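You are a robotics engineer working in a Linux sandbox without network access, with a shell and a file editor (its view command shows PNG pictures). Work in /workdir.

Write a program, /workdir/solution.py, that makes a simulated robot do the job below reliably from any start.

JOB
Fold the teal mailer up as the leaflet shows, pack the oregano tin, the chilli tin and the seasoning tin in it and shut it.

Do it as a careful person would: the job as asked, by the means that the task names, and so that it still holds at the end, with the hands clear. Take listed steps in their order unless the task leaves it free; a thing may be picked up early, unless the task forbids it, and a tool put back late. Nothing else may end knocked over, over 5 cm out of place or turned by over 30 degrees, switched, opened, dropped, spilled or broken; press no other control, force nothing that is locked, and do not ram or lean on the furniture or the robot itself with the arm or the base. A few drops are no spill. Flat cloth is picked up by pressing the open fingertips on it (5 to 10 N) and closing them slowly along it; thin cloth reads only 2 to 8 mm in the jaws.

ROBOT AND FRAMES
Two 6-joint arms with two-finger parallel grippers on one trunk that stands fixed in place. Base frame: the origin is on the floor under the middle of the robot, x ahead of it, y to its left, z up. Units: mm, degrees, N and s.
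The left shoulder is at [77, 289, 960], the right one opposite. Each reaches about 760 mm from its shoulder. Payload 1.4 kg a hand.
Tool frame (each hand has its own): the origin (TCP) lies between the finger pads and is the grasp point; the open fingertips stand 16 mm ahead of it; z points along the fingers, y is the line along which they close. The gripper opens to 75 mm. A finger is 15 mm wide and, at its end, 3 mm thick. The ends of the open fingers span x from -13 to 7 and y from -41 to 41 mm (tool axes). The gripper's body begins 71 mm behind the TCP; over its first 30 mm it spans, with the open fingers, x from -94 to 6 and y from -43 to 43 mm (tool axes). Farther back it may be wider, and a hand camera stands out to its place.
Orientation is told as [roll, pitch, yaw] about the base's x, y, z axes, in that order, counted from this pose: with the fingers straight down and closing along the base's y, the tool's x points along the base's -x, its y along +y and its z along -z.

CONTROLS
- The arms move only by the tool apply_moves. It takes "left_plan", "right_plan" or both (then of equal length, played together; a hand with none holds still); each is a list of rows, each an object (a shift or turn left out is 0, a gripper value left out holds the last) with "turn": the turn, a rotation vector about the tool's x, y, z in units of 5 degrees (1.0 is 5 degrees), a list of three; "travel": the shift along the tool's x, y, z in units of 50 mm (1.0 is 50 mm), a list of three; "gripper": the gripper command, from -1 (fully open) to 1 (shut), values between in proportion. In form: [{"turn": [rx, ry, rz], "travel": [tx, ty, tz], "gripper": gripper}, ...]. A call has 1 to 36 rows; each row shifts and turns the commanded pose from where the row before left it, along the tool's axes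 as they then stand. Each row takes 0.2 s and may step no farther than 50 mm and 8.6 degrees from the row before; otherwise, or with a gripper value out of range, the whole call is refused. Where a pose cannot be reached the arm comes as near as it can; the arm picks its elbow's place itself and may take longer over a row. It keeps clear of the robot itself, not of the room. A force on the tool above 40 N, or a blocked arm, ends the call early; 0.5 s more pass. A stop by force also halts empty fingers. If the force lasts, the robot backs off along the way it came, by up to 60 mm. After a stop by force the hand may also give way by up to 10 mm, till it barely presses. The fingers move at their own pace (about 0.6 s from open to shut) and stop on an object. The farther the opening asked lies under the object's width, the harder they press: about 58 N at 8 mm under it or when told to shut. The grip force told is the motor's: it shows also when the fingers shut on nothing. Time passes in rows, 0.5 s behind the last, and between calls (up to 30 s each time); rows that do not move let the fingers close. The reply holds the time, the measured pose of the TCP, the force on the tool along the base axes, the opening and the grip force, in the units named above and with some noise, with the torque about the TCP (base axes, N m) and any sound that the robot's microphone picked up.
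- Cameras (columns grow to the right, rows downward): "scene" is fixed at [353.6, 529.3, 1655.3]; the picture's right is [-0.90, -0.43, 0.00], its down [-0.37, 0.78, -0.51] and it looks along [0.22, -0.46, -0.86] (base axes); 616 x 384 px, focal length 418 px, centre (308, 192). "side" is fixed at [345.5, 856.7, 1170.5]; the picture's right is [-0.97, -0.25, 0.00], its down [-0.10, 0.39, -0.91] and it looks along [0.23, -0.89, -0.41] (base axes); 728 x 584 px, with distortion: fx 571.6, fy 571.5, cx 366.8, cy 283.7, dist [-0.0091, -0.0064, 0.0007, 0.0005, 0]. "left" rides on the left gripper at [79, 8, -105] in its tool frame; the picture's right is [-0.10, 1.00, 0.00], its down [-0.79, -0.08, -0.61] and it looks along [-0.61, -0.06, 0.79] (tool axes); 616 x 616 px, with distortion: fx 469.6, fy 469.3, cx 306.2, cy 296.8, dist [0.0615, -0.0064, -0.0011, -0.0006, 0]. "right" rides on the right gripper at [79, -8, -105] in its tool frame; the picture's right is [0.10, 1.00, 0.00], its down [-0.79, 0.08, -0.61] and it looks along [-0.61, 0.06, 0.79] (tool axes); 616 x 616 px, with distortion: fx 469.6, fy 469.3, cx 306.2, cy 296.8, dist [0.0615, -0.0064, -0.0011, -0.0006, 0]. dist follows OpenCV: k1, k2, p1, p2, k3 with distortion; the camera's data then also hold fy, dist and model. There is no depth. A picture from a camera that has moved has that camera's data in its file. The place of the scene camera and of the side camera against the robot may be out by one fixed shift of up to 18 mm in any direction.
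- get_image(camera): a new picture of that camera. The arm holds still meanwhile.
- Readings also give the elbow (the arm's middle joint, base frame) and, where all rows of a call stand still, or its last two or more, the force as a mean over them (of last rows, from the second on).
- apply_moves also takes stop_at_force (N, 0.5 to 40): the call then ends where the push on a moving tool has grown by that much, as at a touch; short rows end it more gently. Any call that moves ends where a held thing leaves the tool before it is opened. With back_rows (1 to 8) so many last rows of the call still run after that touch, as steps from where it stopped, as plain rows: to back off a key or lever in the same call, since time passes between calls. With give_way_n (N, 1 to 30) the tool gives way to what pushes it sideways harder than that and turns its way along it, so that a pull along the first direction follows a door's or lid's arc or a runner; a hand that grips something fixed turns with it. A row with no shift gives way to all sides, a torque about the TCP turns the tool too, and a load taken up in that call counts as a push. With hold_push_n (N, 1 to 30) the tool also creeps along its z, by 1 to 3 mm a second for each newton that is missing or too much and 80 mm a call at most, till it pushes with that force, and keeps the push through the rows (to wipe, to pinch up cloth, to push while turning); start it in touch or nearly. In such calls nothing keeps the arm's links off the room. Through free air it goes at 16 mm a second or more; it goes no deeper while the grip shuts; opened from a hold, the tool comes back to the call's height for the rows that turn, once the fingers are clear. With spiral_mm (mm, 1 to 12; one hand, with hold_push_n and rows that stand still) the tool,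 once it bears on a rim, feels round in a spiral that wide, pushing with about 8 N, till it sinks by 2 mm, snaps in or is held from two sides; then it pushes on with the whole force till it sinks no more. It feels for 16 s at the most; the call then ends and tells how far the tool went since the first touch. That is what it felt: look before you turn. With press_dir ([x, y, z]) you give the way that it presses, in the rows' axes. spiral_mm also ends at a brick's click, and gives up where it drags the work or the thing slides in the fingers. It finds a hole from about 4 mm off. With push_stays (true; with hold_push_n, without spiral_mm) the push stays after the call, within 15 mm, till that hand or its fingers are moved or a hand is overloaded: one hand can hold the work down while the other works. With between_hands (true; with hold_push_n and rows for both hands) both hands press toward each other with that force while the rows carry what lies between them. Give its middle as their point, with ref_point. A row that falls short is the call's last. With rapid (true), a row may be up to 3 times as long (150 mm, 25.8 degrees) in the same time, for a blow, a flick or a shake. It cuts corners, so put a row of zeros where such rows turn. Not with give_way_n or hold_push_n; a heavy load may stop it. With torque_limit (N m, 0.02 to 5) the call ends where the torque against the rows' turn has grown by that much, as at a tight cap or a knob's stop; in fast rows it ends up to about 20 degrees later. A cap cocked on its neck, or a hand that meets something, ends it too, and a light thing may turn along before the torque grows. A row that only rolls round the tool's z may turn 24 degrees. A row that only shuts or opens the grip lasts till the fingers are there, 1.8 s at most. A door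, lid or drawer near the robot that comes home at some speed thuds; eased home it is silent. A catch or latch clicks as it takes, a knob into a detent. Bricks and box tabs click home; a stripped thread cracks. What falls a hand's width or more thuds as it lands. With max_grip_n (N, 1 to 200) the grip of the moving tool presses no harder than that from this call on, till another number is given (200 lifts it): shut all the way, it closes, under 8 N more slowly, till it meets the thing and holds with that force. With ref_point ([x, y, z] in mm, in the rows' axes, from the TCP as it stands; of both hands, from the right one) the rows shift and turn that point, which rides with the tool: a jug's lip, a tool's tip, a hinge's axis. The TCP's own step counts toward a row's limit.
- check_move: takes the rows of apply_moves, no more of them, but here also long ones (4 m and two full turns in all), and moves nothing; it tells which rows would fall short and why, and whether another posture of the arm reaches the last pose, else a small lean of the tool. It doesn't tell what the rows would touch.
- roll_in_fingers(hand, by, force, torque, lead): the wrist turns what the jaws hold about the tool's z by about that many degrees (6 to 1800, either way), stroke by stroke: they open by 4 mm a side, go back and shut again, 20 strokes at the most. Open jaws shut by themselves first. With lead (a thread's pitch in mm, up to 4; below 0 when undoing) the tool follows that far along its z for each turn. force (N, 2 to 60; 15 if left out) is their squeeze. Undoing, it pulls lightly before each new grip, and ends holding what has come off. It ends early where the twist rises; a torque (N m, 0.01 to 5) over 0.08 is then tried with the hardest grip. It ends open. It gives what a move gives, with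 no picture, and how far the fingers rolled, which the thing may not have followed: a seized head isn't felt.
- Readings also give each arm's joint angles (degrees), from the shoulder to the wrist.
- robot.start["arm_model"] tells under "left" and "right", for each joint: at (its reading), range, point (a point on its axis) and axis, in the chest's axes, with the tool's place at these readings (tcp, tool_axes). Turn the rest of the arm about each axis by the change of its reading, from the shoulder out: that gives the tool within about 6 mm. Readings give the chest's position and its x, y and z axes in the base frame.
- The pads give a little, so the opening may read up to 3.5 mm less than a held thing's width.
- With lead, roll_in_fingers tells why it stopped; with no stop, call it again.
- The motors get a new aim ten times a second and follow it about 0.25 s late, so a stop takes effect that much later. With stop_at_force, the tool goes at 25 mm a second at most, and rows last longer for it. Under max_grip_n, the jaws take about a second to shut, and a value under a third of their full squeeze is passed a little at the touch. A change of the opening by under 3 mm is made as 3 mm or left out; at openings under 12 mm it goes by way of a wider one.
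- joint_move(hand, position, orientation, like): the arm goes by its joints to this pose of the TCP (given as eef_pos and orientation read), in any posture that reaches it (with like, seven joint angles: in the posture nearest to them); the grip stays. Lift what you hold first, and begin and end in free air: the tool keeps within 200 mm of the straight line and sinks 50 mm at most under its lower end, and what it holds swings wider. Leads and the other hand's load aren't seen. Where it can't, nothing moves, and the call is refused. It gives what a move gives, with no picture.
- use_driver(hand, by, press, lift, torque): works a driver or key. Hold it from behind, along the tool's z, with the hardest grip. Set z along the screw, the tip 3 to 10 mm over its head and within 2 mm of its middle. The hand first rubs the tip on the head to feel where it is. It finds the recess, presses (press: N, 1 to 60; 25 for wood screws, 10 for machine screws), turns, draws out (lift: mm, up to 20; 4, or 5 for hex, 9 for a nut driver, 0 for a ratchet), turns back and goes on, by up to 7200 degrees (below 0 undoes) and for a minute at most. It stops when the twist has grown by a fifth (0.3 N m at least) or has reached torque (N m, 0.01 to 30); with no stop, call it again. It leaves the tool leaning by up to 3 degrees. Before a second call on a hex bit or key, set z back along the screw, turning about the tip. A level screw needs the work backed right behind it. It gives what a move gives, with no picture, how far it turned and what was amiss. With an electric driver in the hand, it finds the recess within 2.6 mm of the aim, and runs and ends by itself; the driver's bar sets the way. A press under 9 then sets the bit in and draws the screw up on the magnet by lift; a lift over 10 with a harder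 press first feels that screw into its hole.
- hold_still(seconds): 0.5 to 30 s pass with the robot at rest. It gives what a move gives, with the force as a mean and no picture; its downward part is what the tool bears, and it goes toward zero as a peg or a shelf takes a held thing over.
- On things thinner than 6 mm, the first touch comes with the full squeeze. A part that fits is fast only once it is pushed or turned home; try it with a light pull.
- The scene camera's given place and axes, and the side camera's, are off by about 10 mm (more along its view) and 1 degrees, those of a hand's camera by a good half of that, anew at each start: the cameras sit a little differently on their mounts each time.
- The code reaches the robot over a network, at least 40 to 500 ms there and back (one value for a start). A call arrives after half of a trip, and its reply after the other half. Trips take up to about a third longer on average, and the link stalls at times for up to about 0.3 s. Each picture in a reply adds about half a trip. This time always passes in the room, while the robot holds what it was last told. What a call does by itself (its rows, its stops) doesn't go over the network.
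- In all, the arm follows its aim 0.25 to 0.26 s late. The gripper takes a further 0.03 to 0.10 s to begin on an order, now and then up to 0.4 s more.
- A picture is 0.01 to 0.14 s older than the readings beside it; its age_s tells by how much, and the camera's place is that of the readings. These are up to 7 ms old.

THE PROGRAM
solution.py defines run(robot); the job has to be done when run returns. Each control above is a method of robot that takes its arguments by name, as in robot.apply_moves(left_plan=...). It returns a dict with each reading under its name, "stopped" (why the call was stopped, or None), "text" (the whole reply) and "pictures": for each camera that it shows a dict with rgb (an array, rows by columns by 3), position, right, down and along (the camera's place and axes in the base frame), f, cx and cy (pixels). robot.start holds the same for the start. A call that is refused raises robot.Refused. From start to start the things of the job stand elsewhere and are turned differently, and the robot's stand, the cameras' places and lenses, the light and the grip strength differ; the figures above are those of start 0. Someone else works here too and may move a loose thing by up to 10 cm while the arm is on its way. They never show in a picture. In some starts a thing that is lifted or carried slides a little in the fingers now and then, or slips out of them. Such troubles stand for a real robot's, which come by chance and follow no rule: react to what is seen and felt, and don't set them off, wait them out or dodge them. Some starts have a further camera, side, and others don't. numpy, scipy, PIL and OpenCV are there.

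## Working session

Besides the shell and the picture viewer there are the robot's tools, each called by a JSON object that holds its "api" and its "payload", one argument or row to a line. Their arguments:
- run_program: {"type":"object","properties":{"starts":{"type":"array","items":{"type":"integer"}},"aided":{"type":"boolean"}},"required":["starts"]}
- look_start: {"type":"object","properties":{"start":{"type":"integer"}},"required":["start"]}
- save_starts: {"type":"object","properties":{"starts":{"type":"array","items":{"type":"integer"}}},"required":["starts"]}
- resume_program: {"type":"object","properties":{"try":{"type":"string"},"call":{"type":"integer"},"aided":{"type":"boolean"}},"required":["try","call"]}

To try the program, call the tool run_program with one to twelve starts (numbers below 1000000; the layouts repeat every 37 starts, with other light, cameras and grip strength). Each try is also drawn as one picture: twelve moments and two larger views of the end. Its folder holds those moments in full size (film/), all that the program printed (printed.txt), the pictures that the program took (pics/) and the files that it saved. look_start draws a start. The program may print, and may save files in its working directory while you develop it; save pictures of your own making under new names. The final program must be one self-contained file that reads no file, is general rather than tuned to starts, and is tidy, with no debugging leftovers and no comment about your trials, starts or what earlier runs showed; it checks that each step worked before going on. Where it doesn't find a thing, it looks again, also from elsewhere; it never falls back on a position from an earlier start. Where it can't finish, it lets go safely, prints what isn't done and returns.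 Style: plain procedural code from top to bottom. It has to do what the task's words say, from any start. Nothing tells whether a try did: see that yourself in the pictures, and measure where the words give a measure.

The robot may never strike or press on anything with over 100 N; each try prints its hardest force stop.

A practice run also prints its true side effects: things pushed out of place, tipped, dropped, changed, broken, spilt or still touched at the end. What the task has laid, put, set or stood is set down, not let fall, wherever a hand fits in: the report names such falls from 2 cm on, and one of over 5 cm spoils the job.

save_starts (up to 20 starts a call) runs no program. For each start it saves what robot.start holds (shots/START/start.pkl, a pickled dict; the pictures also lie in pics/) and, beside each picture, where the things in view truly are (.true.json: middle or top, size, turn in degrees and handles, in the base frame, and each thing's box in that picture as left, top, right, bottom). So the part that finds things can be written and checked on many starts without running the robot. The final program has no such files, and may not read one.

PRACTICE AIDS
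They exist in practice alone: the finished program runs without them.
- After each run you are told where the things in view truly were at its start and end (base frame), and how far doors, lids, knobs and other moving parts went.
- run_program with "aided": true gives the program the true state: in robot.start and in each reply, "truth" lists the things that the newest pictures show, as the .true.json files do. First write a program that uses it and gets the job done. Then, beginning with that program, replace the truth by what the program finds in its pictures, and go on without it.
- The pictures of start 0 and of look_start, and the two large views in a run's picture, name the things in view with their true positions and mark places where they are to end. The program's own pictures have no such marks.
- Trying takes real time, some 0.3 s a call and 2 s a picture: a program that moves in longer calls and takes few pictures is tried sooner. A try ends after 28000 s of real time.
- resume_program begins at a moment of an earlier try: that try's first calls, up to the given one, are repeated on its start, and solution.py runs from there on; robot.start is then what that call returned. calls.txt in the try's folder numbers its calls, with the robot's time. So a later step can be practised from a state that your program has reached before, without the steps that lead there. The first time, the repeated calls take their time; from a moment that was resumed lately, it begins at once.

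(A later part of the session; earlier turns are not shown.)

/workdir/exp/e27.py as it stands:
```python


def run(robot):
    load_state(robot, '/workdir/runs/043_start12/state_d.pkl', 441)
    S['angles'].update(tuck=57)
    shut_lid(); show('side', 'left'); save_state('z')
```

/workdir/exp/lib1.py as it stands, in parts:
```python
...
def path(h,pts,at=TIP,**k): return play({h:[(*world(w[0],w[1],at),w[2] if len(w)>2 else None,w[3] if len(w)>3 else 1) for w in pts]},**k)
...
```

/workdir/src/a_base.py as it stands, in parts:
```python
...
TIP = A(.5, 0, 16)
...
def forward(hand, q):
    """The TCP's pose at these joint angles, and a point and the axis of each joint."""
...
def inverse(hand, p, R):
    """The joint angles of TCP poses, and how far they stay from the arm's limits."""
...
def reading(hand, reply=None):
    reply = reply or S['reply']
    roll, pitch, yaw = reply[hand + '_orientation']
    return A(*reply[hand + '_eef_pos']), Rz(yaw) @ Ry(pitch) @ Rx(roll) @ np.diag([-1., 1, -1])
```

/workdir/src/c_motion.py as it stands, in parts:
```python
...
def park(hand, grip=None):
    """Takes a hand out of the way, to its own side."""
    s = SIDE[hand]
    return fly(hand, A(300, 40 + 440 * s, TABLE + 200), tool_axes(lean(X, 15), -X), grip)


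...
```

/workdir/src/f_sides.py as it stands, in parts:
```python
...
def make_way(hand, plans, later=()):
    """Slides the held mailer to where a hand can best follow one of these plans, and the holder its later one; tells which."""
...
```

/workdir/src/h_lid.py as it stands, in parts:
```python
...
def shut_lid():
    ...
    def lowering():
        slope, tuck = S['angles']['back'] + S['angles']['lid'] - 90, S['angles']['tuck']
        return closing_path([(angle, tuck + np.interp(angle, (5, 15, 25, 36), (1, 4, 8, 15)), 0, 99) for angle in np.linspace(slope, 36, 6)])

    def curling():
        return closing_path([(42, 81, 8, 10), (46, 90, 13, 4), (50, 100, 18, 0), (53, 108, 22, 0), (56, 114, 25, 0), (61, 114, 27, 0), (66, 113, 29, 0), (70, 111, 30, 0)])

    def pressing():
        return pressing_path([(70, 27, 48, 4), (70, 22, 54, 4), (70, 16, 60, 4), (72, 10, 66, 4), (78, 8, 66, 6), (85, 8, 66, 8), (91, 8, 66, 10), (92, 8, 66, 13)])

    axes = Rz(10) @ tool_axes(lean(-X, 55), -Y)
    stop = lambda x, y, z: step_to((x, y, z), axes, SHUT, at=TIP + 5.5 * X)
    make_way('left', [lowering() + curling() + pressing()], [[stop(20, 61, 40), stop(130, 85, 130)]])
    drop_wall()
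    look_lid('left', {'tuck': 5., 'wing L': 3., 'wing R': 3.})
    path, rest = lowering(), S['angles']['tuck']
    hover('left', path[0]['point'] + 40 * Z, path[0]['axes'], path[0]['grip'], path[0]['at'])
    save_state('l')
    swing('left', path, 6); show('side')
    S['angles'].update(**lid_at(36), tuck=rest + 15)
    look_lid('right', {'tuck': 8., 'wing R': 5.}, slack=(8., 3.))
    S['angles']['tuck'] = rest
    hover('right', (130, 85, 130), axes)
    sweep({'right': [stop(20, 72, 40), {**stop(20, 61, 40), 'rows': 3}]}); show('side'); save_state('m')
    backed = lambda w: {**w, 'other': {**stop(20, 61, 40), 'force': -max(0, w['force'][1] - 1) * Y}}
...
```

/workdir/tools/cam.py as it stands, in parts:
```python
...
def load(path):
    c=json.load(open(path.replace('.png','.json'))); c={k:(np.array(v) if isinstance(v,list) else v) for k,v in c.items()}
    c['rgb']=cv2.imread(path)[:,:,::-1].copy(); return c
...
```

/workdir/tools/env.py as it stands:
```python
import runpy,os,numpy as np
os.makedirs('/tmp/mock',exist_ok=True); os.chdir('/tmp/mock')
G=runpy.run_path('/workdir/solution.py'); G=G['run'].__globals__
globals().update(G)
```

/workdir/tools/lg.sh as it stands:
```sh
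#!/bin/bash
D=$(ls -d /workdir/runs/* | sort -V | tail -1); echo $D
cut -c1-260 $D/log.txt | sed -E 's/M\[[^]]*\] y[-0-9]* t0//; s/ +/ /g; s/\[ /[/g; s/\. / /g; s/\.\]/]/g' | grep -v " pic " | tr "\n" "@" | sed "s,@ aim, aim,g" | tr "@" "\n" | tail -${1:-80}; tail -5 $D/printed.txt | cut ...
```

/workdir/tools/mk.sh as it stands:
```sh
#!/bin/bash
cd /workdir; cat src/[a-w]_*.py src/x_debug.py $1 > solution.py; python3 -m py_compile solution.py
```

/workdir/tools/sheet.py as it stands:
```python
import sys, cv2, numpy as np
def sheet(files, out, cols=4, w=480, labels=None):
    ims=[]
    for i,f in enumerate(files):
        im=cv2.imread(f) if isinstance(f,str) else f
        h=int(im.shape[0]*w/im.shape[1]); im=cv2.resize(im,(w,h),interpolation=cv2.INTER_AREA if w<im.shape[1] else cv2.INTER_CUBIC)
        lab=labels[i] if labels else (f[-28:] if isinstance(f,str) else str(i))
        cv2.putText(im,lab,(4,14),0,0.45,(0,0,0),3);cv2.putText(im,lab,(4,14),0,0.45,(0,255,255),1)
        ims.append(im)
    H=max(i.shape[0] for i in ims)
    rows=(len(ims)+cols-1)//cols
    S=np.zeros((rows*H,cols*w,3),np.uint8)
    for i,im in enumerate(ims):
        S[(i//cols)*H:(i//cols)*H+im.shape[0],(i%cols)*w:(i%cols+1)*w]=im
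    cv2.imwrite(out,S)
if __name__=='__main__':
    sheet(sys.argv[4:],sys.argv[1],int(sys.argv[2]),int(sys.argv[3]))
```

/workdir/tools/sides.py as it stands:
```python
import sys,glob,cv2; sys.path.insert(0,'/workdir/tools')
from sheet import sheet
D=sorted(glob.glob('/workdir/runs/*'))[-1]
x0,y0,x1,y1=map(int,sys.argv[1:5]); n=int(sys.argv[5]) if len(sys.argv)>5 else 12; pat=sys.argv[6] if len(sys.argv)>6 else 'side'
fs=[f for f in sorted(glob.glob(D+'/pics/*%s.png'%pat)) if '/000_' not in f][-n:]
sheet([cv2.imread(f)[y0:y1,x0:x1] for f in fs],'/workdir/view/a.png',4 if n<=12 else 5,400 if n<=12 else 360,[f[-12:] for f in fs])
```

```bash
cd /workdir; cat > tools/lg2.sh <<'E'
#!/bin/bash
/workdir/tools/lg.sh $1 2>/dev/null | sed -E 's/ aim \[[^]]*\]//; s/(be|fe|in|out|top)[RL][=~][-0-9]* //g' | cut -c1-230
E
chmod +x tools/lg2.sh; tools/lg2.sh; python3 tools/sides.py 130 130 530 480 12
```

```text
/workdir/runs/045_start12
make_way left 0 [380 100 -88] 12.5
#442 t859 R[95.5 -24.2 40 ] F[-1 1 -4] w9 | back=90 front=90 lid=-7 tuck=58 wL=77 wR=78 
#443 t861 R[65.1 -79.8 40.1] F[-1 3 -4] w9 | back=90 front=90 lid=-7 tuck=58 wL=77 wR=78 
#444 t863 R[96.2 -24.1 38.7] F[0 -0 6] w9 | back=90 front=90 lid=-7 tuck=58 wL=77 wR=78 
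#445 t865 R[96.1 -19.4 40 ] F[-5 3 -1] w9 | back=90 front=90 lid=-7 tuck=58 wL=77 wR=78 
#446 t867 R[98.3 -23.8 44.4] F[-1 1 -4] w34 | back=90 front=90 lid=-7 tuck=58 wL=77 wR=78 right hand out of reach, approached as far as the arm can: row 4 (row 4: the arm would meet the other a
#447 t869 L[-76 -55.5 250.6] F[4 3 3] w0 | back=90 front=90 lid=-7 tuck=58 wL=77 wR=78 
#448 look 50/56 moved [-0.4 0.5 0.5] sd [1.6 2 0.4] back=91(1.8) lid=-11(3.2) tuck=57(5.0) wing L=76(3.0) wing R=77(3.0) | back=90 front=90 lid=-7 tuck=58 wL=77 wR=78
#449 t871 L[24.4 97.2 241.2] F[-4 -11 -7] w68 | back=90 front=90 lid=-7 tuck=58 wL=77 wR=78 
#450 t872 L[23.2 93.8 239.7] F[6 11 3] w68 | back=90 front=90 lid=-7 tuck=58 wL=77 wR=78 left hand out of reach, approached as far as the arm can: row 1 (row 1: joint 4 at its end (1 is
#451 t874 L[22.3 88.6 242.5] F[-5 -9 -6] w68 | back=90 front=90 lid=-7 tuck=58 wL=77 wR=78 left hand out of reach, approached as far as the arm can: row 1 (row 1: joint 4 at its end (1 is
STATE l call 451
#452 t875 L[12.3 71.1 206 ] F[4 10 4] w68 | back=90 front=90 lid=-6 tuck=64 wL=77 wR=78  f 0.3 lag -8.2 [7.3 15.9 -3.3]
#453 t876 L[12.8 54.6 200.8] F[3 5 2] w68 | back=90 front=90 tuck=66 wL=77 wR=78  f 0.0 lag -5.1 [6.9 10.4 -0.6]
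#454 t877 L[14.4 35.7 193 ] F[2 5 2] w68 | back=91 front=90 lid=6 tuck=68 wL=77 wR=78  f 0.0 lag -4.0 [5.2 7.8 0.6]
#455 t879 L[15.6 30.6 189.8] F[4 9 3] w68 | back=91 front=90 lid=7 tuck=70 wL=77 wR=78 left hand out of reach, approached as far as the arm can: row 1 (row 1: the arm would meet t f 0.0 lag 8.7 [4 -7.6 -7.5]
#456 t880 L[15.6 30.5 189.3] F[1 2 2] w68 | back=91 front=90 lid=7 tuck=70 wL=77 wR=78 left hand out of reach, approached as far as the arm can: row 1 (row 1: the arm would meet t f 1.7 lag 21.2 [4 -25.5 -22.6]
#457 t881 L[15.6 30.5 189.3] F[-0 3 1] w68 | back=91 front=90 lid=7 tuck=70 wL=77 wR=78 left hand out of reach, approached as far as the arm can: row 1 (row 1: the arm would mee f 3.6 lag 27.6 [4.2 -39.3 -41.8]
#459 t884 R[98.8 -25.5 44.1] F[0 0 0] w9 | back=90 front=90 lid=8 tuck=70 wL=77 wR=78 right hand out of reach, approached as far as the arm can: row 1 (row 1: the arm would meet t
#460 t885 R[98.8 -25.5 44.1] F[0 0 -1] w9 | back=90 front=90 lid=8 tuck=70 wL=77 wR=78 right hand out of reach, approached as far as the arm can: row 1 (row 1: the arm would mee
#461 t886 R[98.8 -25.5 44.1] F[-0 -1 0] w9 | back=90 front=90 lid=8 tuck=70 wL=77 wR=78 right hand out of reach, approached as far as the arm can: row 1 (row 1: the arm would mee
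#462 look 36/49 moved [0.5 -4.3 1.2] sd [3.4 1.3 0.4] back=91(1.9) lid=44(2.3) tuck=72(8.0) wing R=72(0.7) | back=90 front=90 lid=8 tuck=70 wL=77 wR=78
#463 t888 R[97.8 -23.2 44.1] F[0 -1 -0] w9 | back=90 front=90 lid=8 tuck=70 wL=77 wR=78 right hand out of reach, approached as far as the arm can: row 1 (row 1: the arm would mee
#464 t889 R[97.8 -23.2 44.1] F[-1 1 -0] w9 | back=90 front=90 lid=8 tuck=70 wL=77 wR=78 right hand out of reach, approached as far as the arm can: row 1 (row 1: the arm would mee
#465 t890 R[97.8 -23.2 44.1] F[0 -0 0] w9 | back=90 front=90 lid=8 tuck=70 wL=77 wR=78 right hand out of reach, approached as far as the arm can: row 1 (row 1: the arm would mee
#466 t891 R[97.8 -23.2 44.1] F[-0 -0 1] w9 | back=90 front=90 lid=8 tuck=70 wL=77 wR=78 right hand out of reach, approached as far as the arm can: row 1 (row 1: the arm would mee
STATE m call 467
#468 t892 L[16.1 33.6 189.1] F[-1 0 0] w56 R[97.8 -23.2 44.1] F[1 -1 0] w9 | back=90 front=90 lid=6 tuck=73 wL=77 wR=78 left hand out of reach, approached as far as the a f 4.4 lag 19.3 [4.6 -53.4 -57.7]
#469 t894 L[15.8 33.1 189.1] F[-0 1 1] w49 R[97.8 -21 44.4] F[-0 -0 -1] w9 | back=90 front=90 lid=5 tuck=73 wL=77 wR=78 left hand out of reach, approached as far as the a f 7.0 lag 8.6 [5.6 -55.6 -69.9]
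#470 t895 L[15.7 33 189.4] F[0 2 2] w44 R[97.6 -20 45.2] F[-1 0 0] w9 | M[388 90 742] y-88 t1 back=90 front=90 lid=5 tuck=74 wL=77 wR=78 left hand out of reach, approached as far as the arm  f 9.6 lag 8.3 [6.3 -55.3 -81.9]
#471 t897 L[15.3 32.7 189.4] F[-0 -1 0] w41 R[97.1 -18.8 45.3] F[-1 -1 -0] w9 | M[389 90 743] y-88 t1 back=90 front=90 lid=5 tuck=74 wL=77 wR=78 left hand out of reach, approached as far as the a f 10.6 lag 16.1 [7 -52.9 -89.9]
#472 t898 L[15.3 32.7 189.4] F[-1 -1 0] w41 R[97.4 -18.7 45.2] F[-1 -1 1] w9 | M[388 90 743] y-87 t1 back=90 front=90 lid=5 tuck=74 wL=77 wR=78 left hand out of reach, approached as far as the a f 11.3 lag 23.2 [7 -51.5 -96.6]
#474 t900 L[15.3 32.7 189.4] F[-1 -0 0] w41 R[97.3 -18.7 45.2] F[-2 1 -0] w9 | M[389 90 743] y-87 t1 back=90 front=90 lid=5 tuck=74 wL=77 wR=78 left hand out of reach, approached as far as the a f 7.7 lag 20.6 [6.4 -54.5 -105.3]
#475 t901 L[15.7 33.4 190.9] F[0 2 2] w44 R[97.3 -18.7 45.2] F[-1 1 -0] w9 | M[389 90 743] y-88 t1 back=90 front=90 lid=6 tuck=71 wL=77 wR=78 left hand out of reach, approached as far as the arm  f 8.7 lag 18.8 [6.3 -55.4 -116 ]
#476 t902 L[15.9 33.5 190.8] F[-1 2 1] w47 R[97.3 -18.7 45.2] F[-1 -0 -0] w9 | M[389 90 743] y-88 t1 back=90 front=90 lid=6 tuck=71 wL=77 wR=78 left hand out of reach, approached as far as the a f 9.7 lag 15.3 [6.5 -55.2 -123.4]
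STATE n call 477
#478 t904 L[15.5 33.5 191 ] F[-0 -1 -0] w47 R[97.9 -18.2 45.3] F[0 -1 -0] w9 | M[389 90 743] y-88 t1 back=90 front=90 lid=6 tuck=71 wL=77 wR=78 left hand out of reach, approached as far as the a
#480 t905 L[15.2 39.4 191.5] F[0 5 2] w66 | M[388 90 743] y-87 t1 back=90 front=90 lid=7 tuck=71 wL=77 wR=78 left hand out of reach, approached as far as the arm can: row 1 (row 1: the arm would meet t
#483 t922 L[16 60.1 202.5] F[-10 26 7] w64 | M[381 91 742] y-88 t1 back=90 front=90 tuck=58 wL=77 wR=78 
#484 t923 R[52 -16.5 46.4] F[-2 1 -0] w9 | M[370 142 763] y-76 t11 back=90 front=90 lid=-2 tuck=58 wL=77 wR=78 stopped in row 6 (right hand): the arm was blocked (forearm on the other arm); the comma
STATE z call 486
```

View /workdir/view/a.png

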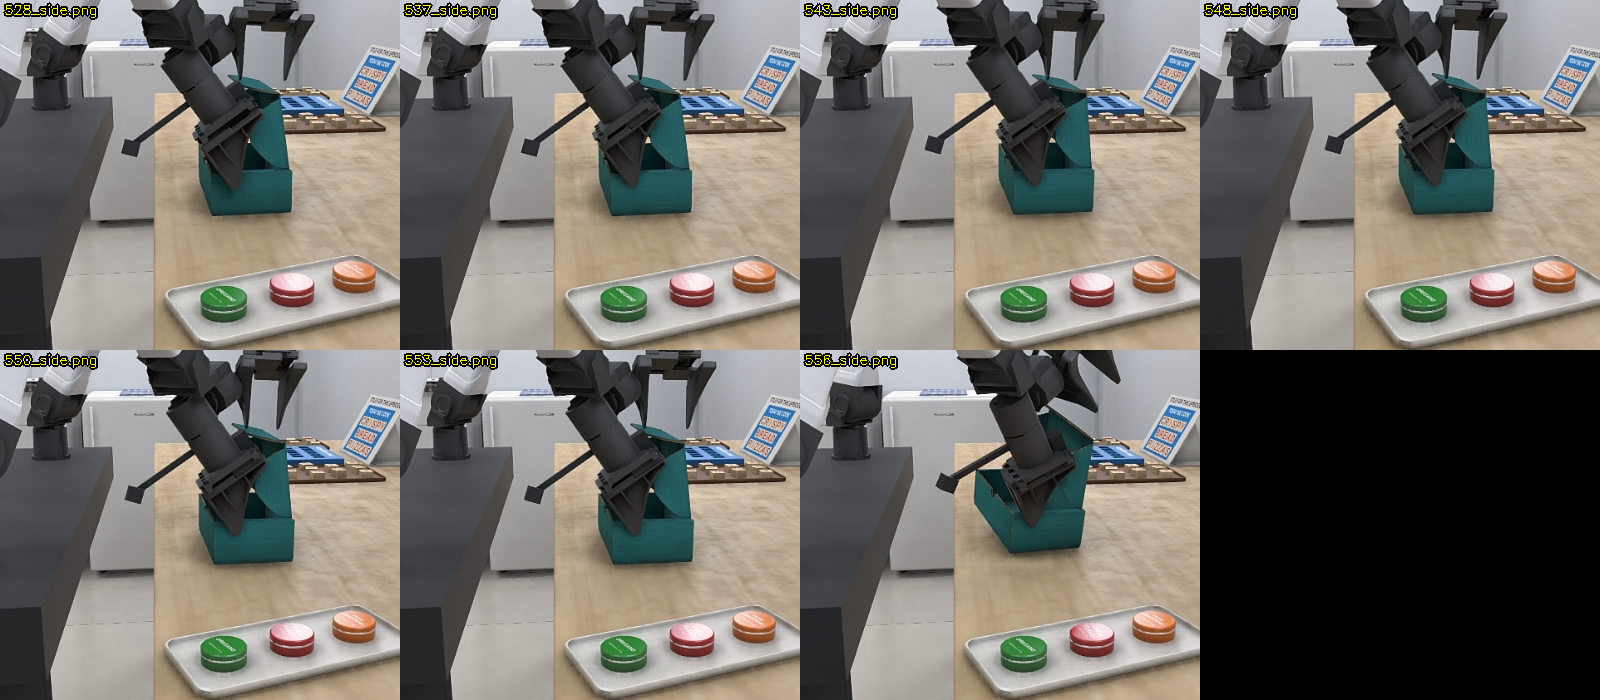

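```bash
cd /workdir; grep -h "meet the other" runs/*/log.txt | cut -c1-60 | head -3; grep -l "other arm" runs/*/log.txt; grep -h "#446\|#455\|#484" runs/045_start12/log.txt | sed 's/.*wR=78//' ; cat > /tmp/t9.py <<'E'
exec(open('/workdir/tools/env.py').read())
import glob
def arm(hand,q):
    p,T,pts,ax=forward(hand,np.array(q,float))
    seg={'upper':(pts[1],pts[2]),'fore':(pts[2],pts[3]),'wrist':(pts[3],pts[4]),'cyl':(pts[4],p+T@(-44,0,-90)),'rail':(p+T@(-80,0,-75),p+T@(0,0,-75)),'cam':(p+T@(0,0,-130),p+T@(88,0,-119)),'fing':(p+T@(-20,0,-50),p+T@TIP)}
    return {k:np.linspace(a,b,15) for k,(a,b) in seg.items()}
def dist(ql,qr):
    L,R=arm('left',ql),arm('right',qr)
    return sorted((round(float(np.linalg.norm(a[:,None]-b[None],axis=2).min())),i,j) for i,a in L.items() for j,b in R.items())
def six(q): return [q[0],q[1],q[3],q[4]-0,q[5],q[6]]
for f in sorted(glob.glob('/workdir/runs/*/rec.pkl')):
    rec=pickle.load(open(f,'rb')); out=[]
    for a,b in zip(rec[::2],rec[1::2]):
        ql=inverse('left',*reading('left',a[5]))[0]; qr=inverse('right',*reading('right',b[5]))[0]
        d=dist(ql,qr); out.append((d[0][0],a[0],d[:3]))
    if '045' in f:
        for o in out:
            if o[1] in (445,446,447,449,453,454,455,456,459,463,484): print(o)
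    else: print(f[-24:-8],min(out))
E
python3 /tmp/t9.py
```

```text
#446 t867 R[ 98.3 -23.8  44.4] F[-1.  1. -4.] w34 | M[390  9
#455 t879 L[ 15.6  30.6 189.8] F[4. 9. 3.] w68 | M[388  89 7
#456 t880 L[ 15.6  30.5 189.3] F[1. 2. 2.] w68 | M[387  89 7
runs/045_start12/log.txt
 right hand out of reach, approached as far as the arm can: row 4 (row 4: the arm would meet the other arm; short by 13.0 mm and 0.0 degrees)
 left hand out of reach, approached as far as the arm can: row 1 (row 1: the arm would meet the other arm; short by 6.0 mm and 0.0 degrees)
 stopped in row 6 (right hand): the arm was blocked (forearm on the other arm); the commanded pose is now the measured one
runs/013_start12 (428, 79, [(428, 'upper', 'cam'), (434, 'upper', 'fore'), (434, 'upper', 'wrist')])
runs/014_start12 (47, 79, [(47, 'fing', 'rail'), (82, 'fing', 'cyl'), (89, 'fing', 'fing')])
runs/015_start12 (182, 91, [(182, 'fing', 'fing'), (205, 'rail', 'rail'), (209, 'cam', 'rail')])
runs/016_start12 (161, 65, [(161, 'rail', 'rail'), (163, 'cyl', 'rail'), (166, 'fing', 'rail')])
runs/017_start12 (126, 65, [(126, 'fing', 'rail'), (131, 'rail', 'rail'), (144, 'cyl', 'rail')])
runs/018_start12 (95, 71, [(95, 'rail', 'cam'), (129, 'fing', 'cam'), (130, 'fing', 'fing')])
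runs/019_start12 (129, 67, [(129, 'fing', 'rail'), (132, 'rail', 'rail'), (145, 'cyl', 'rail')])
runs/020_start12 (104, 116, [(104, 'cam', 'rail'), (113, 'cyl', 'rail'), (117, 'wrist', 'rail')])
runs/021_start12 (273, 94, [(273, 'rail', 'fing'), (294, 'rail', 'rail'), (300, 'rail', 'cyl')])
runs/022_start12 (429, 70, [(429, 'cyl', 'rail'), (429, 'wrist', 'rail'), (435, 'fore', 'rail')])
runs/023_start12 (30, 109, [(30, 'fing', 'fing'), (74, 'rail', 'fing'), (89, 'fing', 'rail')])
runs/024_start12 (212, 99, [(212, 'fing', 'fing'), (238, 'rail', 'fing'), (253, 'cyl', 'fing')])
runs/025_start12 (173, 112, [(173, 'fing', 'fing'), (177, 'cam', 'rail'), (183, 'rail', 'fing')])
runs/026_start12 (41, 134, [(41, 'fing', 'fing'), (70, 'fing', 'rail'), (85, 'fing', 'cyl')])
runs/027_start12 (43, 90, [(43, 'fing', 'fing'), (81, 'rail', 'fing'), (99, 'cyl', 'fing')])
runs/028_start12 (58, 94, [(58, 'fing', 'fing'), (65, 'rail', 'fing'), (77, 'cyl', 'fing')])
runs/029_start12 (62, 105, [(62, 'fing', 'fing'), (128, 'fing', 'rail'), (150, 'fing', 'cyl')])
runs/030_start12 (65, 127, [(65, 'fing', 'fing'), (132, 'fing', 'rail'), (151, 'fing', 'cyl')])
runs/031_start12 (50, 140, [(50, 'fing', 'fing'), (119, 'fing', 'rail'), (135, 'rail', 'fing')])
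runs/032_start12 (183, 147, [(183, 'fing', 'fing'), (236, 'fing', 'rail'), (250, 'fing', 'cyl')])
runs/033_start12 (38, 180, [(38, 'fing', 'fing'), (80, 'rail', 'fing'), (93, 'fing', 'rail')])
runs/034_start12 (28, 169, [(28, 'fing', 'fing'), (72, 'rail', 'fing'), (86, 'rail', 'rail')])
runs/035_start12 (30, 171, [(30, 'fing', 'fing'), (74, 'rail', 'fing'), (87, 'rail', 'rail')])
runs/036_start12 (32, 173, [(32, 'fing', 'fing'), (61, 'rail', 'fing'), (79, 'cyl', 'fing')])
runs/037_start12 (115, 203, [(115, 'fing', 'fing'), (167, 'rail', 'fing'), (181, 'rail', 'rail')])
runs/038_start12 (131, 250, [(131, 'rail', 'rail'), (135, 'fing', 'fing'), (135, 'rail', 'cam')])
runs/039_start12 (132, 261, [(132, 'fing', 'fing'), (136, 'rail', 'rail'), (143, 'rail', 'fing')])
runs/040_start12 (125, 266, [(125, 'rail', 'cam'), (134, 'rail', 'rail'), (137, 'fing', 'fing')])
runs/041_start12 (125, 300, [(125, 'cam', 'rail'), (133, 'cam', 'cyl'), (151, 'cam', 'fing')])
runs/042_start12 (143, 417, [(143, 'rail', 'fore'), (143, 'rail', 'wrist'), (168, 'rail', 'cyl')])
runs/043_start12 (140, 440, [(140, 'rail', 'fore'), (140, 'rail', 'wrist'), (165, 'rail', 'cyl')])
runs/044_start12 (74, 474, [(74, 'fing', 'fing'), (129, 'fing', 'rail'), (131, 'rail', 'fing')])
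(113, 445, [(113, 'rail', 'fore'), (113, 'rail', 'wrist'), (138, 'cyl', 'fore')])
(111, 446, [(111, 'rail', 'fore'), (111, 'rail', 'wrist'), (136, 'cyl', 'fore')])
(146, 447, [(146, 'rail', 'fore'), (146, 'rail', 'wrist'), (165, 'rail', 'cyl')])
(151, 449, [(151, 'fing', 'rail'), (186, 'fing', 'cyl'), (207, 'fing', 'fing')])
(108, 453, [(108, 'fing', 'rail'), (140, 'fing', 'cyl'), (156, 'fing', 'fing')])
(92, 454, [(92, 'fing', 'rail'), (122, 'fing', 'cyl'), (138, 'fing', 'fing')])
(87, 455, [(87, 'fing', 'rail'), (116, 'fing', 'cyl'), (132, 'fing', 'fing')])
(87, 456, [(87, 'fing', 'rail'), (116, 'fing', 'cyl'), (132, 'fing', 'fing')])
(87, 459, [(87, 'fing', 'rail'), (116, 'fing', 'cyl'), (132, 'fing', 'fing')])
(87, 463, [(87, 'fing', 'rail'), (116, 'fing', 'cyl'), (131, 'fing', 'fing')])
(153, 484, [(153, 'fing', 'rail'), (163, 'cyl', 'wrist'), (164, 'rail', 'rail')])
```

```bash
cd /workdir; cat >> /tmp/t9.py <<'E'
print('----')
best={}
for f in sorted(glob.glob('/workdir/runs/*/rec.pkl')):
    rec=pickle.load(open(f,'rb'))
    for a,b in zip(rec[::2],rec[1::2]):
        ql=inverse('left',*reading('left',a[5]))[0]; qr=inverse('right',*reading('right',b[5]))[0]
        d=dist(ql,qr)
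        if '045' in f:
            if a[0] in (446,455): print(a[0],d[:14], a[5]['left_elbow'], b[5]['right_elbow'], forward('left',ql)[2][2], forward('right',qr)[2][2])
            continue
        for v,i,j in d:
            k=tuple(sorted((i,j))); best[k]=min(best.get(k,(999,)),(v,f[-19:-16],a[0]))
print(sorted(best.items(),key=lambda x:x[1]))
E
python3 /tmp/t9.py | sed -n '/----/,$p'
```

```text
----
446 [(111, 'rail', 'fore'), (111, 'rail', 'wrist'), (136, 'cyl', 'fore'), (136, 'cyl', 'wrist'), (136, 'rail', 'cyl'), (146, 'fing', 'wrist'), (147, 'fing', 'cyl'), (152, 'fing', 'fore'), (157, 'cyl', 'cyl'), (166, 'fing', 'rail'), (169, 'wrist', 'fore'), (170, 'wrist', 'wrist'), (175, 'fing', 'cam'), (181, 'cam', 'fore')] [62.1, 298.1, 1223.0] [148.1, -183.9, 1191.9] [  62.2  297.5 1223.5] [ 148.  -183.7 1192.1]
455 [(87, 'fing', 'rail'), (116, 'fing', 'cyl'), (132, 'fing', 'fing'), (144, 'rail', 'rail'), (153, 'fing', 'wrist'), (158, 'cyl', 'rail'), (160, 'rail', 'wrist'), (161, 'rail', 'cyl'), (166, 'fing', 'cam'), (166, 'rail', 'fore'), (172, 'cyl', 'cyl'), (173, 'cyl', 'wrist'), (183, 'cyl', 'fore'), (188, 'fing', 'fore')] [188.9, 227.2, 1191.0] [148.0, -183.1, 1192.0] [ 189.1  226.8 1190.7] [ 148.1 -183.6 1192. ]
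[(('fing', 'fing'), (28, '034', 169)), (('fing', 'rail'), (47, '014', 79)), (('cyl', 'fing'), (61, '027', 96)), (('cam', 'fing'), (85, '027', 96)), (('rail', 'rail'), (85, '036', 173)), (('cyl', 'rail'), (88, '036', 173)), (('rail', 'wrist'), (92, '044', 443)), (('fore', 'rail'), (92, '044', 443)), (('cam', 'rail'), (95, '018', 71)), (('cyl', 'cyl'), (97, '036', 173)), (('cam', 'cyl'), (114, '036', 173)), (('fing', 'wrist'), (116, '027', 96)), (('cam', 'cam'), (122, '034', 169)), (('cyl', 'wrist'), (123, '036', 173)), (('cyl', 'fore'), (123, '044', 443)), (('fing', 'fore'), (134, '044', 443)), (('cam', 'wrist'), (137, '041', 316)), (('wrist', 'wrist'), (150, '036', 173)), (('fore', 'wrist'), (165, '036', 173)), (('cam', 'fore'), (169, '036', 173)), (('fore', 'fore'), (184, '036', 173)), (('rail', 'upper'), (194, '015', 104)), (('cyl', 'upper'), (226, '015', 81)), (('upper', 'wrist'), (232, '015', 122)), (('cam', 'upper'), (233, '028', 96)), (('fore', 'upper'), (254, '015', 90)), (('fing', 'upper'), (256, '015', 104)), (('upper', 'upper'), (292, '018', 71))]
```

```bash
cd /workdir; python3 - <<'E'
s=open('src/h_lid.py').read()
s=s.replace("""    make_way('left', [lowering() + curling() + pressing()], [[stop(20, 61, 40), stop(130, 85, 130)]])
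""","""    over = lambda w: {**w, 'point': w['point'] + 25 * Z}
    park('left')
    make_way('left', [[over(lowering()[0])] + lowering() + curling() + pressing()], [[stop(20, 61, 40), stop(130, 85, 130)]])
""")
s=s.replace("path[0]['point'] + 40 * Z","over(path[0])['point']")
open('src/h_lid.py','w').write(s)
E
tools/mk.sh exp/e27.py; python3 tools/mock.py 12 2>&1 | tail -5; head -3 /tmp/mock/log.txt; cat tools/mock.py
```

```text
sim time 57.09999999999999 calls 39
#442 t2 L[-377.8  106.   184.4] F[0. 0. 0.] w75 |  
make_way left 0 [360. 100. -88.] 9.4
#443 t4 R[ 95.  -19.1  45. ] F[0. 0. 0.] w75 |  
"""usage: mock.py START  -- runs solution.py against a kinematic stand-in (no physics) to catch crashes"""
import sys,os,pickle,runpy,copy,numpy as np,cv2
os.makedirs('/tmp/mock',exist_ok=True); os.chdir('/tmp/mock')
G=runpy.run_path('/workdir/solution.py'); G=G['run'].__globals__
s=int(sys.argv[1]); st=pickle.load(open(f'/workdir/shots/{s}/start.pkl','rb')); T=pickle.load(open('/workdir/an/layouts.pkl','rb'))[s]
from scipy.spatial.transform import Rotation as Rot
def body(p,R):
    P=p+G['HAND_POINTS']@R.T; return np.maximum(P[:,0]-168,800-P[:,2]).min()/2
class Robot:
    class Refused(Exception): pass
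    def __init__(self):
        self.start=st; self.pose={h:G['reading'](h,st) for h in G['HANDS']}; self.t=0; self.w={h:75. for h in self.pose}; self.n=0
        self.mount={h:(R.T@(G['camera_pose'](st['pictures'][h])[0]-p),R.T@G['camera_pose'](st['pictures'][h])[1]) for h,(p,R) in self.pose.items()}
        self.place=np.array([*T['teal mailer']['centre'][:2],T['teal mailer']['yaw']]); self.angles={}
    def reply(self,text=''):
        r={'stopped':None,'text':text,'time':self.t,'pictures':{}}
        for h,(p,R) in self.pose.items():
            r[h+'_eef_pos']=p.tolist(); r[h+'_orientation']=Rot.from_matrix(R@np.diag([-1.,1,-1])).as_euler('xyz',degrees=True).tolist()
            r[h+'_force']=[0,0,0]; r[h+'_width']=self.w[h]; r[h+'_grasp_force']=0
        return r
    def apply_moves(self,left_plan=None,right_plan=None,**k):
        self.n+=1
        for h,plan in (('left',left_plan),('right',right_plan)):
            if not plan: continue
            assert 1<=len(plan)<=36; p,R=self.pose[h]; worst=(99,)
            for i,row in enumerate(plan):
                t=np.array(row.get('travel',[0,0,0]))*50; v=np.array(row.get('turn',[0,0,0]))*5
                assert np.linalg.norm(t)<=50 and np.linalg.norm(v)<=8.6,(t,v)
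                p=p+R@t; R=R@G['turn'](v); worst=min(worst,(round(float(min(G['inverse'](h,p,R)[1],body(p,R))),1),i,G['inverse'](h,p,R)[0].round().tolist(),p.round().tolist()))
                if 'gripper' in row: self.w[h]=(1-row['gripper'])*37.5
            if worst[0]<2: print('call',self.n,h,'margin',worst)
            self.pose[h]=(p,R)
        self.t+=.2*len(left_plan or right_plan)+.5
        return self.reply()
    def hold_still(self,seconds): self.t+=seconds; return self.reply()
    def get_image(self,camera):
        self.n+=1; pic={k:v for k,v in st['pictures'][camera].items()}
        if camera in self.pose:
            p,R=self.pose[camera]; ax=R@self.mount[camera][1]; pic.update(position=p+R@self.mount[camera][0],right=ax[:,0],down=ax[:,1],along=ax[:,2])
        eye,ax=G['camera_pose'](pic); im=np.full(pic['rgb'].shape,(215,185,140),np.uint8)
        place,angles=(G['S']['place'],G['S']['angles']) if G['DBG'].get('follow') else (self.place,self.angles)
        o,F=G['mailer_frame'](place)
        for n,(R,t) in G['panel_poses'](angles).items():
            O=np.array(G['PANELS'][n][3],float); O=np.concatenate([np.linspace(a,b,8,endpoint=False) for a,b in zip(O,np.roll(O,-1,0))])
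            C=((np.c_[O,np.full(len(O),1.45)]@R.T+t)@F.T+o-eye)@ax; C=C[C[:,2]>20]
            if len(C)>2: cv2.fillPoly(im,[np.int32(np.clip(G['pixels'](pic,C),-3000,3000)*16)],(70,180,185),cv2.LINE_AA,4)
        pic['rgb']=im; return {'pictures':{camera:pic},'text':'','stopped':None}
import collections; G['DBG']['T']=collections.defaultdict(lambda: {'now':0,'n':0})
if 'prise' in G:
    _p=G['prise']
    def prise(hand,name,edge,normal,camera,bends,*a,**k):
        b=G['braced']
        def once(*a,**k): b(*a,**k); G['S']['angles'].update({n:.35*v for n,v in bends.items()})
        G['braced']=once; _p(hand,name,edge,normal,camera,bends,*a,**k); G['braced']=b
    G['prise']=prise
if 'tip_back' in G:
    _t=G['tip_back']
    def tip_back(*a):
        l=G['look']; G['look']=lambda *a,**k: (l(*a,**k),G['S']['angles'].update(floor=10))[0]; out=_t(*a); G['look']=l; return out
    G['tip_back']=tip_back
r=Robot(); G['run'](r); print('sim time',r.t,'calls',r.n)
```

{"api": "resume_program", "payload": {
  "try": "043_start12",
  "call": 441,
  "aided": true
}}

```text
start 12: the program ran to its end; ended at 935 s after 40 calls; force stops 0; side effects: none; picture: runs/046_start12/film.png
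truly, at the start (base frame, mm): teal mailer middle [379.0, 58.0, 741.0], turned -66.0 degrees; oregano tin middle [316.0, -319.0, 753.0], turned -66.0 degrees; teal mailer inside top [383.0, 60.0, 743.0], turned -66.0 degrees; chilli tin middle [390.0, -296.0, 753.0], turned -83.0 degrees; seasoning tin middle [465.0, -273.0, 753.0], turned -69.0 degrees; teal mailer front wall middle [297.0, 21.0, 741.0], turned to 0.0 degrees (shut 90.0, open 0.0); teal mailer left front ear middle [248.0, 132.0, 741.0], turned to -0.0 degrees (shut 90.0, open 0.0); teal mailer left outer wall middle [326.0, 177.0, 741.0], turned to -0.0 degrees (shut 90.0, open 0.0); teal mailer right front ear middle [348.0, -89.0, 741.0], turned to -0.0 degrees (shut 90.0, open 0.0); teal mailer left wall top middle [312.0, 209.0, 741.0], turned to 0.0 degrees (shut 90.0, open 0.0); narrow packing tray middle [390.0, -296.0, 745.0], turned -73.0 degrees; teal mailer right outer wall middle [433.0, -60.0, 741.0], turned to -0.0 degrees (shut 90.0, open 0.0); teal mailer back wall middle [462.0, 96.0, 741.0], turned to -0.0 degrees (shut 90.0, open 0.0); teal mailer left inner wall middle [297.0, 240.0, 741.0], turned to 0.0 degrees (shut 90.0, open 0.0); teal mailer left back ear middle [411.0, 206.0, 741.0], turned to 0.0 degrees (shut 90.0, open 0.0); teal mailer right wall top middle [447.0, -92.0, 741.0], turned to 0.0 degrees (shut 90.0, open 0.0)
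truly, at the end (base frame, mm): teal mailer middle [296.0, 95.0, 741.0], turned -91.0 degrees; oregano tin middle [316.0, -319.0, 753.0], turned -66.0 degrees; chilli tin middle [390.0, -296.0, 753.0], turned -83.0 degrees; seasoning tin middle [465.0, -273.0, 753.0], turned -69.0 degrees; teal mailer tuck flap middle [298.0, 95.0, 912.0], turned to 81.6 degrees (shut 90.0, open 0.0); teal mailer lid middle [340.0, 95.0, 860.0], turned to 14.2 degrees (shut 90.0, open 0.0); teal mailer right lid wing middle [316.0, 3.0, 855.0], turned to 78.3 degrees (shut 90.0, open 0.0); teal mailer right wall top middle [294.0, 0.0, 805.0], turned to 80.8 degrees (shut 90.0, open 0.0); teal mailer left lid wing middle [319.0, 187.0, 855.0], turned to 77.2 degrees (shut 90.0, open 0.0); teal mailer back wall middle [355.0, 94.0, 773.0], turned to 90.4 degrees (shut 90.0, open 0.0); teal mailer right inner wall middle [294.0, 4.0, 775.0], turned to 98.5 degrees (shut 90.0, open 0.0); teal mailer front wall middle [237.0, 96.0, 773.0], turned to 89.6 degrees (shut 90.0, open 0.0); teal mailer right outer wall middle [294.0, -3.0, 773.0], turned to 89.6 degrees (shut 90.0, open 0.0); teal mailer left wall top middle [298.0, 191.0, 805.0], turned to 81.2 degrees (shut 90.0, open 0.0); teal mailer left inner wall middle [297.0, 187.0, 775.0], turned to 98.1 degrees (shut 90.0, open 0.0); teal mailer left outer wall middle [298.0, 194.0, 773.0], turned to 89.6 degrees (shut 90.0, open 0.0)
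truly, parts that move: teal mailer front wall turns from 90 (shut) to 0 (open) degrees: 0 at the start, 0 to 89.6 on the way, 89.6 at the end; teal mailer left front ear turns from 90 (shut) to 0 (open) degrees: -0 at the start, -0 to -0 on the way, -0 at the end; teal mailer left outer wall turns from 90 (shut) to 0 (open) degrees: -0 at the start, -0 to 89.6 on the way, 89.6 at the end; teal mailer right front ear turns from 90 (shut) to 0 (open) degrees: -0 at the start, -0 to 89.6 on the way, 89.5 at the end; teal mailer left wall top turns from 90 (shut) to 0 (open) degrees: 0 at the start, 0 to 81.2 on the way, 81.2 at the end; teal mailer right outer wall turns from 90 (shut) to 0 (open) degrees: -0 at the start, -0 to 90.1 on the way, 89.6 at the end; teal mailer back wall turns from 90 (shut) to 0 (open) degrees: -0 at the start, -0 to 91.2 on the way, 90.4 at the end; teal mailer left inner wall turns from 90 (shut) to 0 (open) degrees: 0 at the start, 0 to 98.2 on the way, 98.1 at the end
```

```bash
cd /workdir; tools/lg2.sh; python3 tools/sides.py 100 160 460 470 12
```

```text
/workdir/runs/046_start12
#442 t859 L[-379.1 102.3 183.8] F[0 -1 0] w0 | back=90 front=90 lid=-7 tuck=58 wL~77 wR=78 
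make_way left 0 [360 100 -88] 9.4
#443 t862 R[94.7 -23.4 39.8] F[-1 3 -2] w9 | back=90 front=90 lid=-7 tuck=58 wL~77 wR=78 
#444 t864 R[53.9 -95.5 41.1] F[3 -3 -1] w9 | back=90 front=90 lid=-7 tuck=58 wL~77 wR=78 
#445 t866 R[95.9 -23.4 38.8] F[-2 1 5] w9 | back=90 front=90 lid=-7 tuck=58 wL~77 wR=78 
#446 t868 R[94.5 -21.3 39.6] F[2 -0 -0] w9 | back=90 front=90 lid=-7 tuck=58 wL~77 wR=78 
#447 t871 R[194.7 -27.9 113.2] F[-6 3 -1] w34 | back=90 front=90 lid=-7 tuck=58 wL~77 wR=78 
#448 t874 L[-120.6 -36.1 232.3] F[-0 -4 -2] w0 | back~90 front=90 lid=-7 tuck=58 wL=77 wR=78 
#449 look 135/171 moved [2.7 0.5 0.1] sd [1.5 1.3 0.3] back=90(1.0) lid=-9(1.8) tuck=57(5.0) wing L=76(0.6) wing R=78(1.8) | back~90 front=90 lid=-7 tuck=58 wL=77 wR=78
#450 t878 L[18.4 85.1 229.8] F[-2 -3 -0] w68 | back=90 front=90 lid=-7 tuck=58 wL=77 wR=78 
STATE l call 450
#451 t880 L[17.4 82.7 201.1] F[2 4 3] w68 | back=90 front~90 lid=-7 tuck=64 wL=77 wR=78  f 0.3 lag -2.0 [2.1 0.4 2.4]
#452 t881 L[18.8 63.5 199.8] F[0 5 5] w68 | back=90 front~90 lid=-2 tuck=64 wL=77 wR=78  f 0.0 lag -0.4 [0.9 -1.4 1.3]
#453 t882 L[19.1 41.9 193.5] F[0 4 2] w68 | back=91 front~90 lid=6 tuck=65 wL=77 wR=78  f 0.1 lag -0.4 [0.6 -0.7 0.7]
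#454 t883 L[18.9 20 180 ] F[0 4 4] w68 | back=91 front~90 lid=16 tuck=68 wL=77 wR=78  f 0.6 lag -2.8 [0.7 1.7 2.6]
#455 t885 L[20.8 9.9 168.5] F[2 9 4] w68 | back=91 front~90 lid=18 tuck=82 wL=77 wR=78  f 0.8 lag -0.3 [-1.2 -5.3 -0 ]
#456 t886 L[21.2 -4.6 150.4] F[3 4 3] w68 | back=91 front=90 lid=22 tuck=93 wL=80 wR=80  f 1.8 lag -1.0 [-1.6 -4.5 -0.4]
#458 t891 R[155.5 -27 198.3] F[1 5 -0] w0 | back=91 front=90 lid=22 tuck=93 wL=80 wR=80 
#459 look 107/139 moved [2.3 -3.4 -0.1] sd [1.7 1.4 0.4] back=91(0.6) lid=22(0.8) tuck=92(1.7) wing R=81(1.2) | back=91 front=90 lid=22 tuck=93 wL=80 wR=80
#460 t894 R[130.8 80.8 130.5] F[1 -10 0] w0 | back=91 front=90 lid=22 tuck=93 wL=80 wR=80 
#461 t896 R[22.1 64.4 33.5] F[-0 4 -2] w0 | back=91 front=90 lid=22 tuck=93 wL=80 wR=80 
STATE m call 462
#463 t898 L[19.8 -5.1 140.6] F[1 4 4] w56 R[21.4 62.9 34.2] F[-1 6 -2] w0 | back=91 front=90 lid=22 tuck=108 wL=80 wR=80  f 4.4 lag -7.2 [-0.3 -16.4 -2 ]
#464 t899 L[23.1 -6.1 133 ] F[2 5 4] w49 R[21.2 55.4 33.5] F[-0 3 -1] w0 | back=91 front=90 lid=22 tuck=123 wL=80 wR=80  f 5.1 lag -11.8 [-3.6 -20.3 -4 ]
#465 t901 L[23.5 -7.9 122.5] F[1 2 2] w42 R[22.1 43.2 33.4] F[0 0 -0] w0 | back=91 front=90 lid=20 tuck=137 wL=79 wR=79 stopped in row 2 (left hand): the held thing left the t f 6.0 lag -13.6 [-4.1 -20.5 -3.8]
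#466 t903 L[20.9 -14 113.9] F[-0 -0 -0] w42 R[19 37.4 35.8] F[1 -2 1] w0 | back=91 front=90 lid=22 tuck=136 wL=80 wR=80  f 5.2 lag -9.0 [-1.7 -13.7 -2.5]
#467 t904 L[21.2 -11.4 113.4] F[-1 0 1] w42 R[20.4 37.8 34.4] F[1 -3 -1] w0 | M[333 91 742] y-89 t1 back=91 front=90 lid=21 tuck=139 wL=80 wR=79 stopped in row 2 (left hand): the held thing left th f 4.1 lag -6.7 [-2.2 -15.7 -8.3]
#469 t906 L[21.3 -9.6 108.7] F[-2 -0 3] w41 R[18.1 34.7 35.1] F[0 2 -1] w0 | M[335 91 743] y-89 t1 back=91 front=90 lid=22 tuck=141 wL=80 wR=80  f 7.7 lag -8.1 [-1.9 -19 -11.5]
#470 t908 L[19.7 -13.2 100.3] F[1 1 2] w36 R[18 33 35.2] F[1 -1 0] w0 | M[322 90 745] y-89 t2 back=91 front=90 lid=22 tuck=147 wL=81 wR=80  f 6.9 lag -8.2 [-0.3 -17.2 -10.9]
#471 t910 L[21.3 -14.8 94.7] F[2 2 4] w48 R[17.4 32.8 37.4] F[-0 -1 1] w0 | back=91 front=90 lid=22 tuck=131 wL=81 wR=80  f 6.1 lag -8.6 [-2 -16.8 -11.4]
STATE n call 472
#473 t912 L[21 -38 96] F[-2 -2 7] w66 R[18 66.9 41.1] F[0 -2 0] w0 | back=91 front=90 lid=12 tuck=91 wL=77 wR=78 
#475 t915 L[19 -33.6 85.6] F[-1 -2 27] w66 | M[312 91 750] y-91 t9 back=91 front=90 lid=23 tuck=97 wL=81 wR=80 
#478 t931 L[15.9 -56.7 125.6] F[-1 -0 -3] w66 | back=90 front=90 lid=14 tuck=82 wL=77 wR=78 
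#479 t934 R[128.5 87.7 123.8] F[-0 0 -2] w0 | back=90 front=90 lid=14 tuck=82 wL=77 wR=78 
STATE z call 481
```

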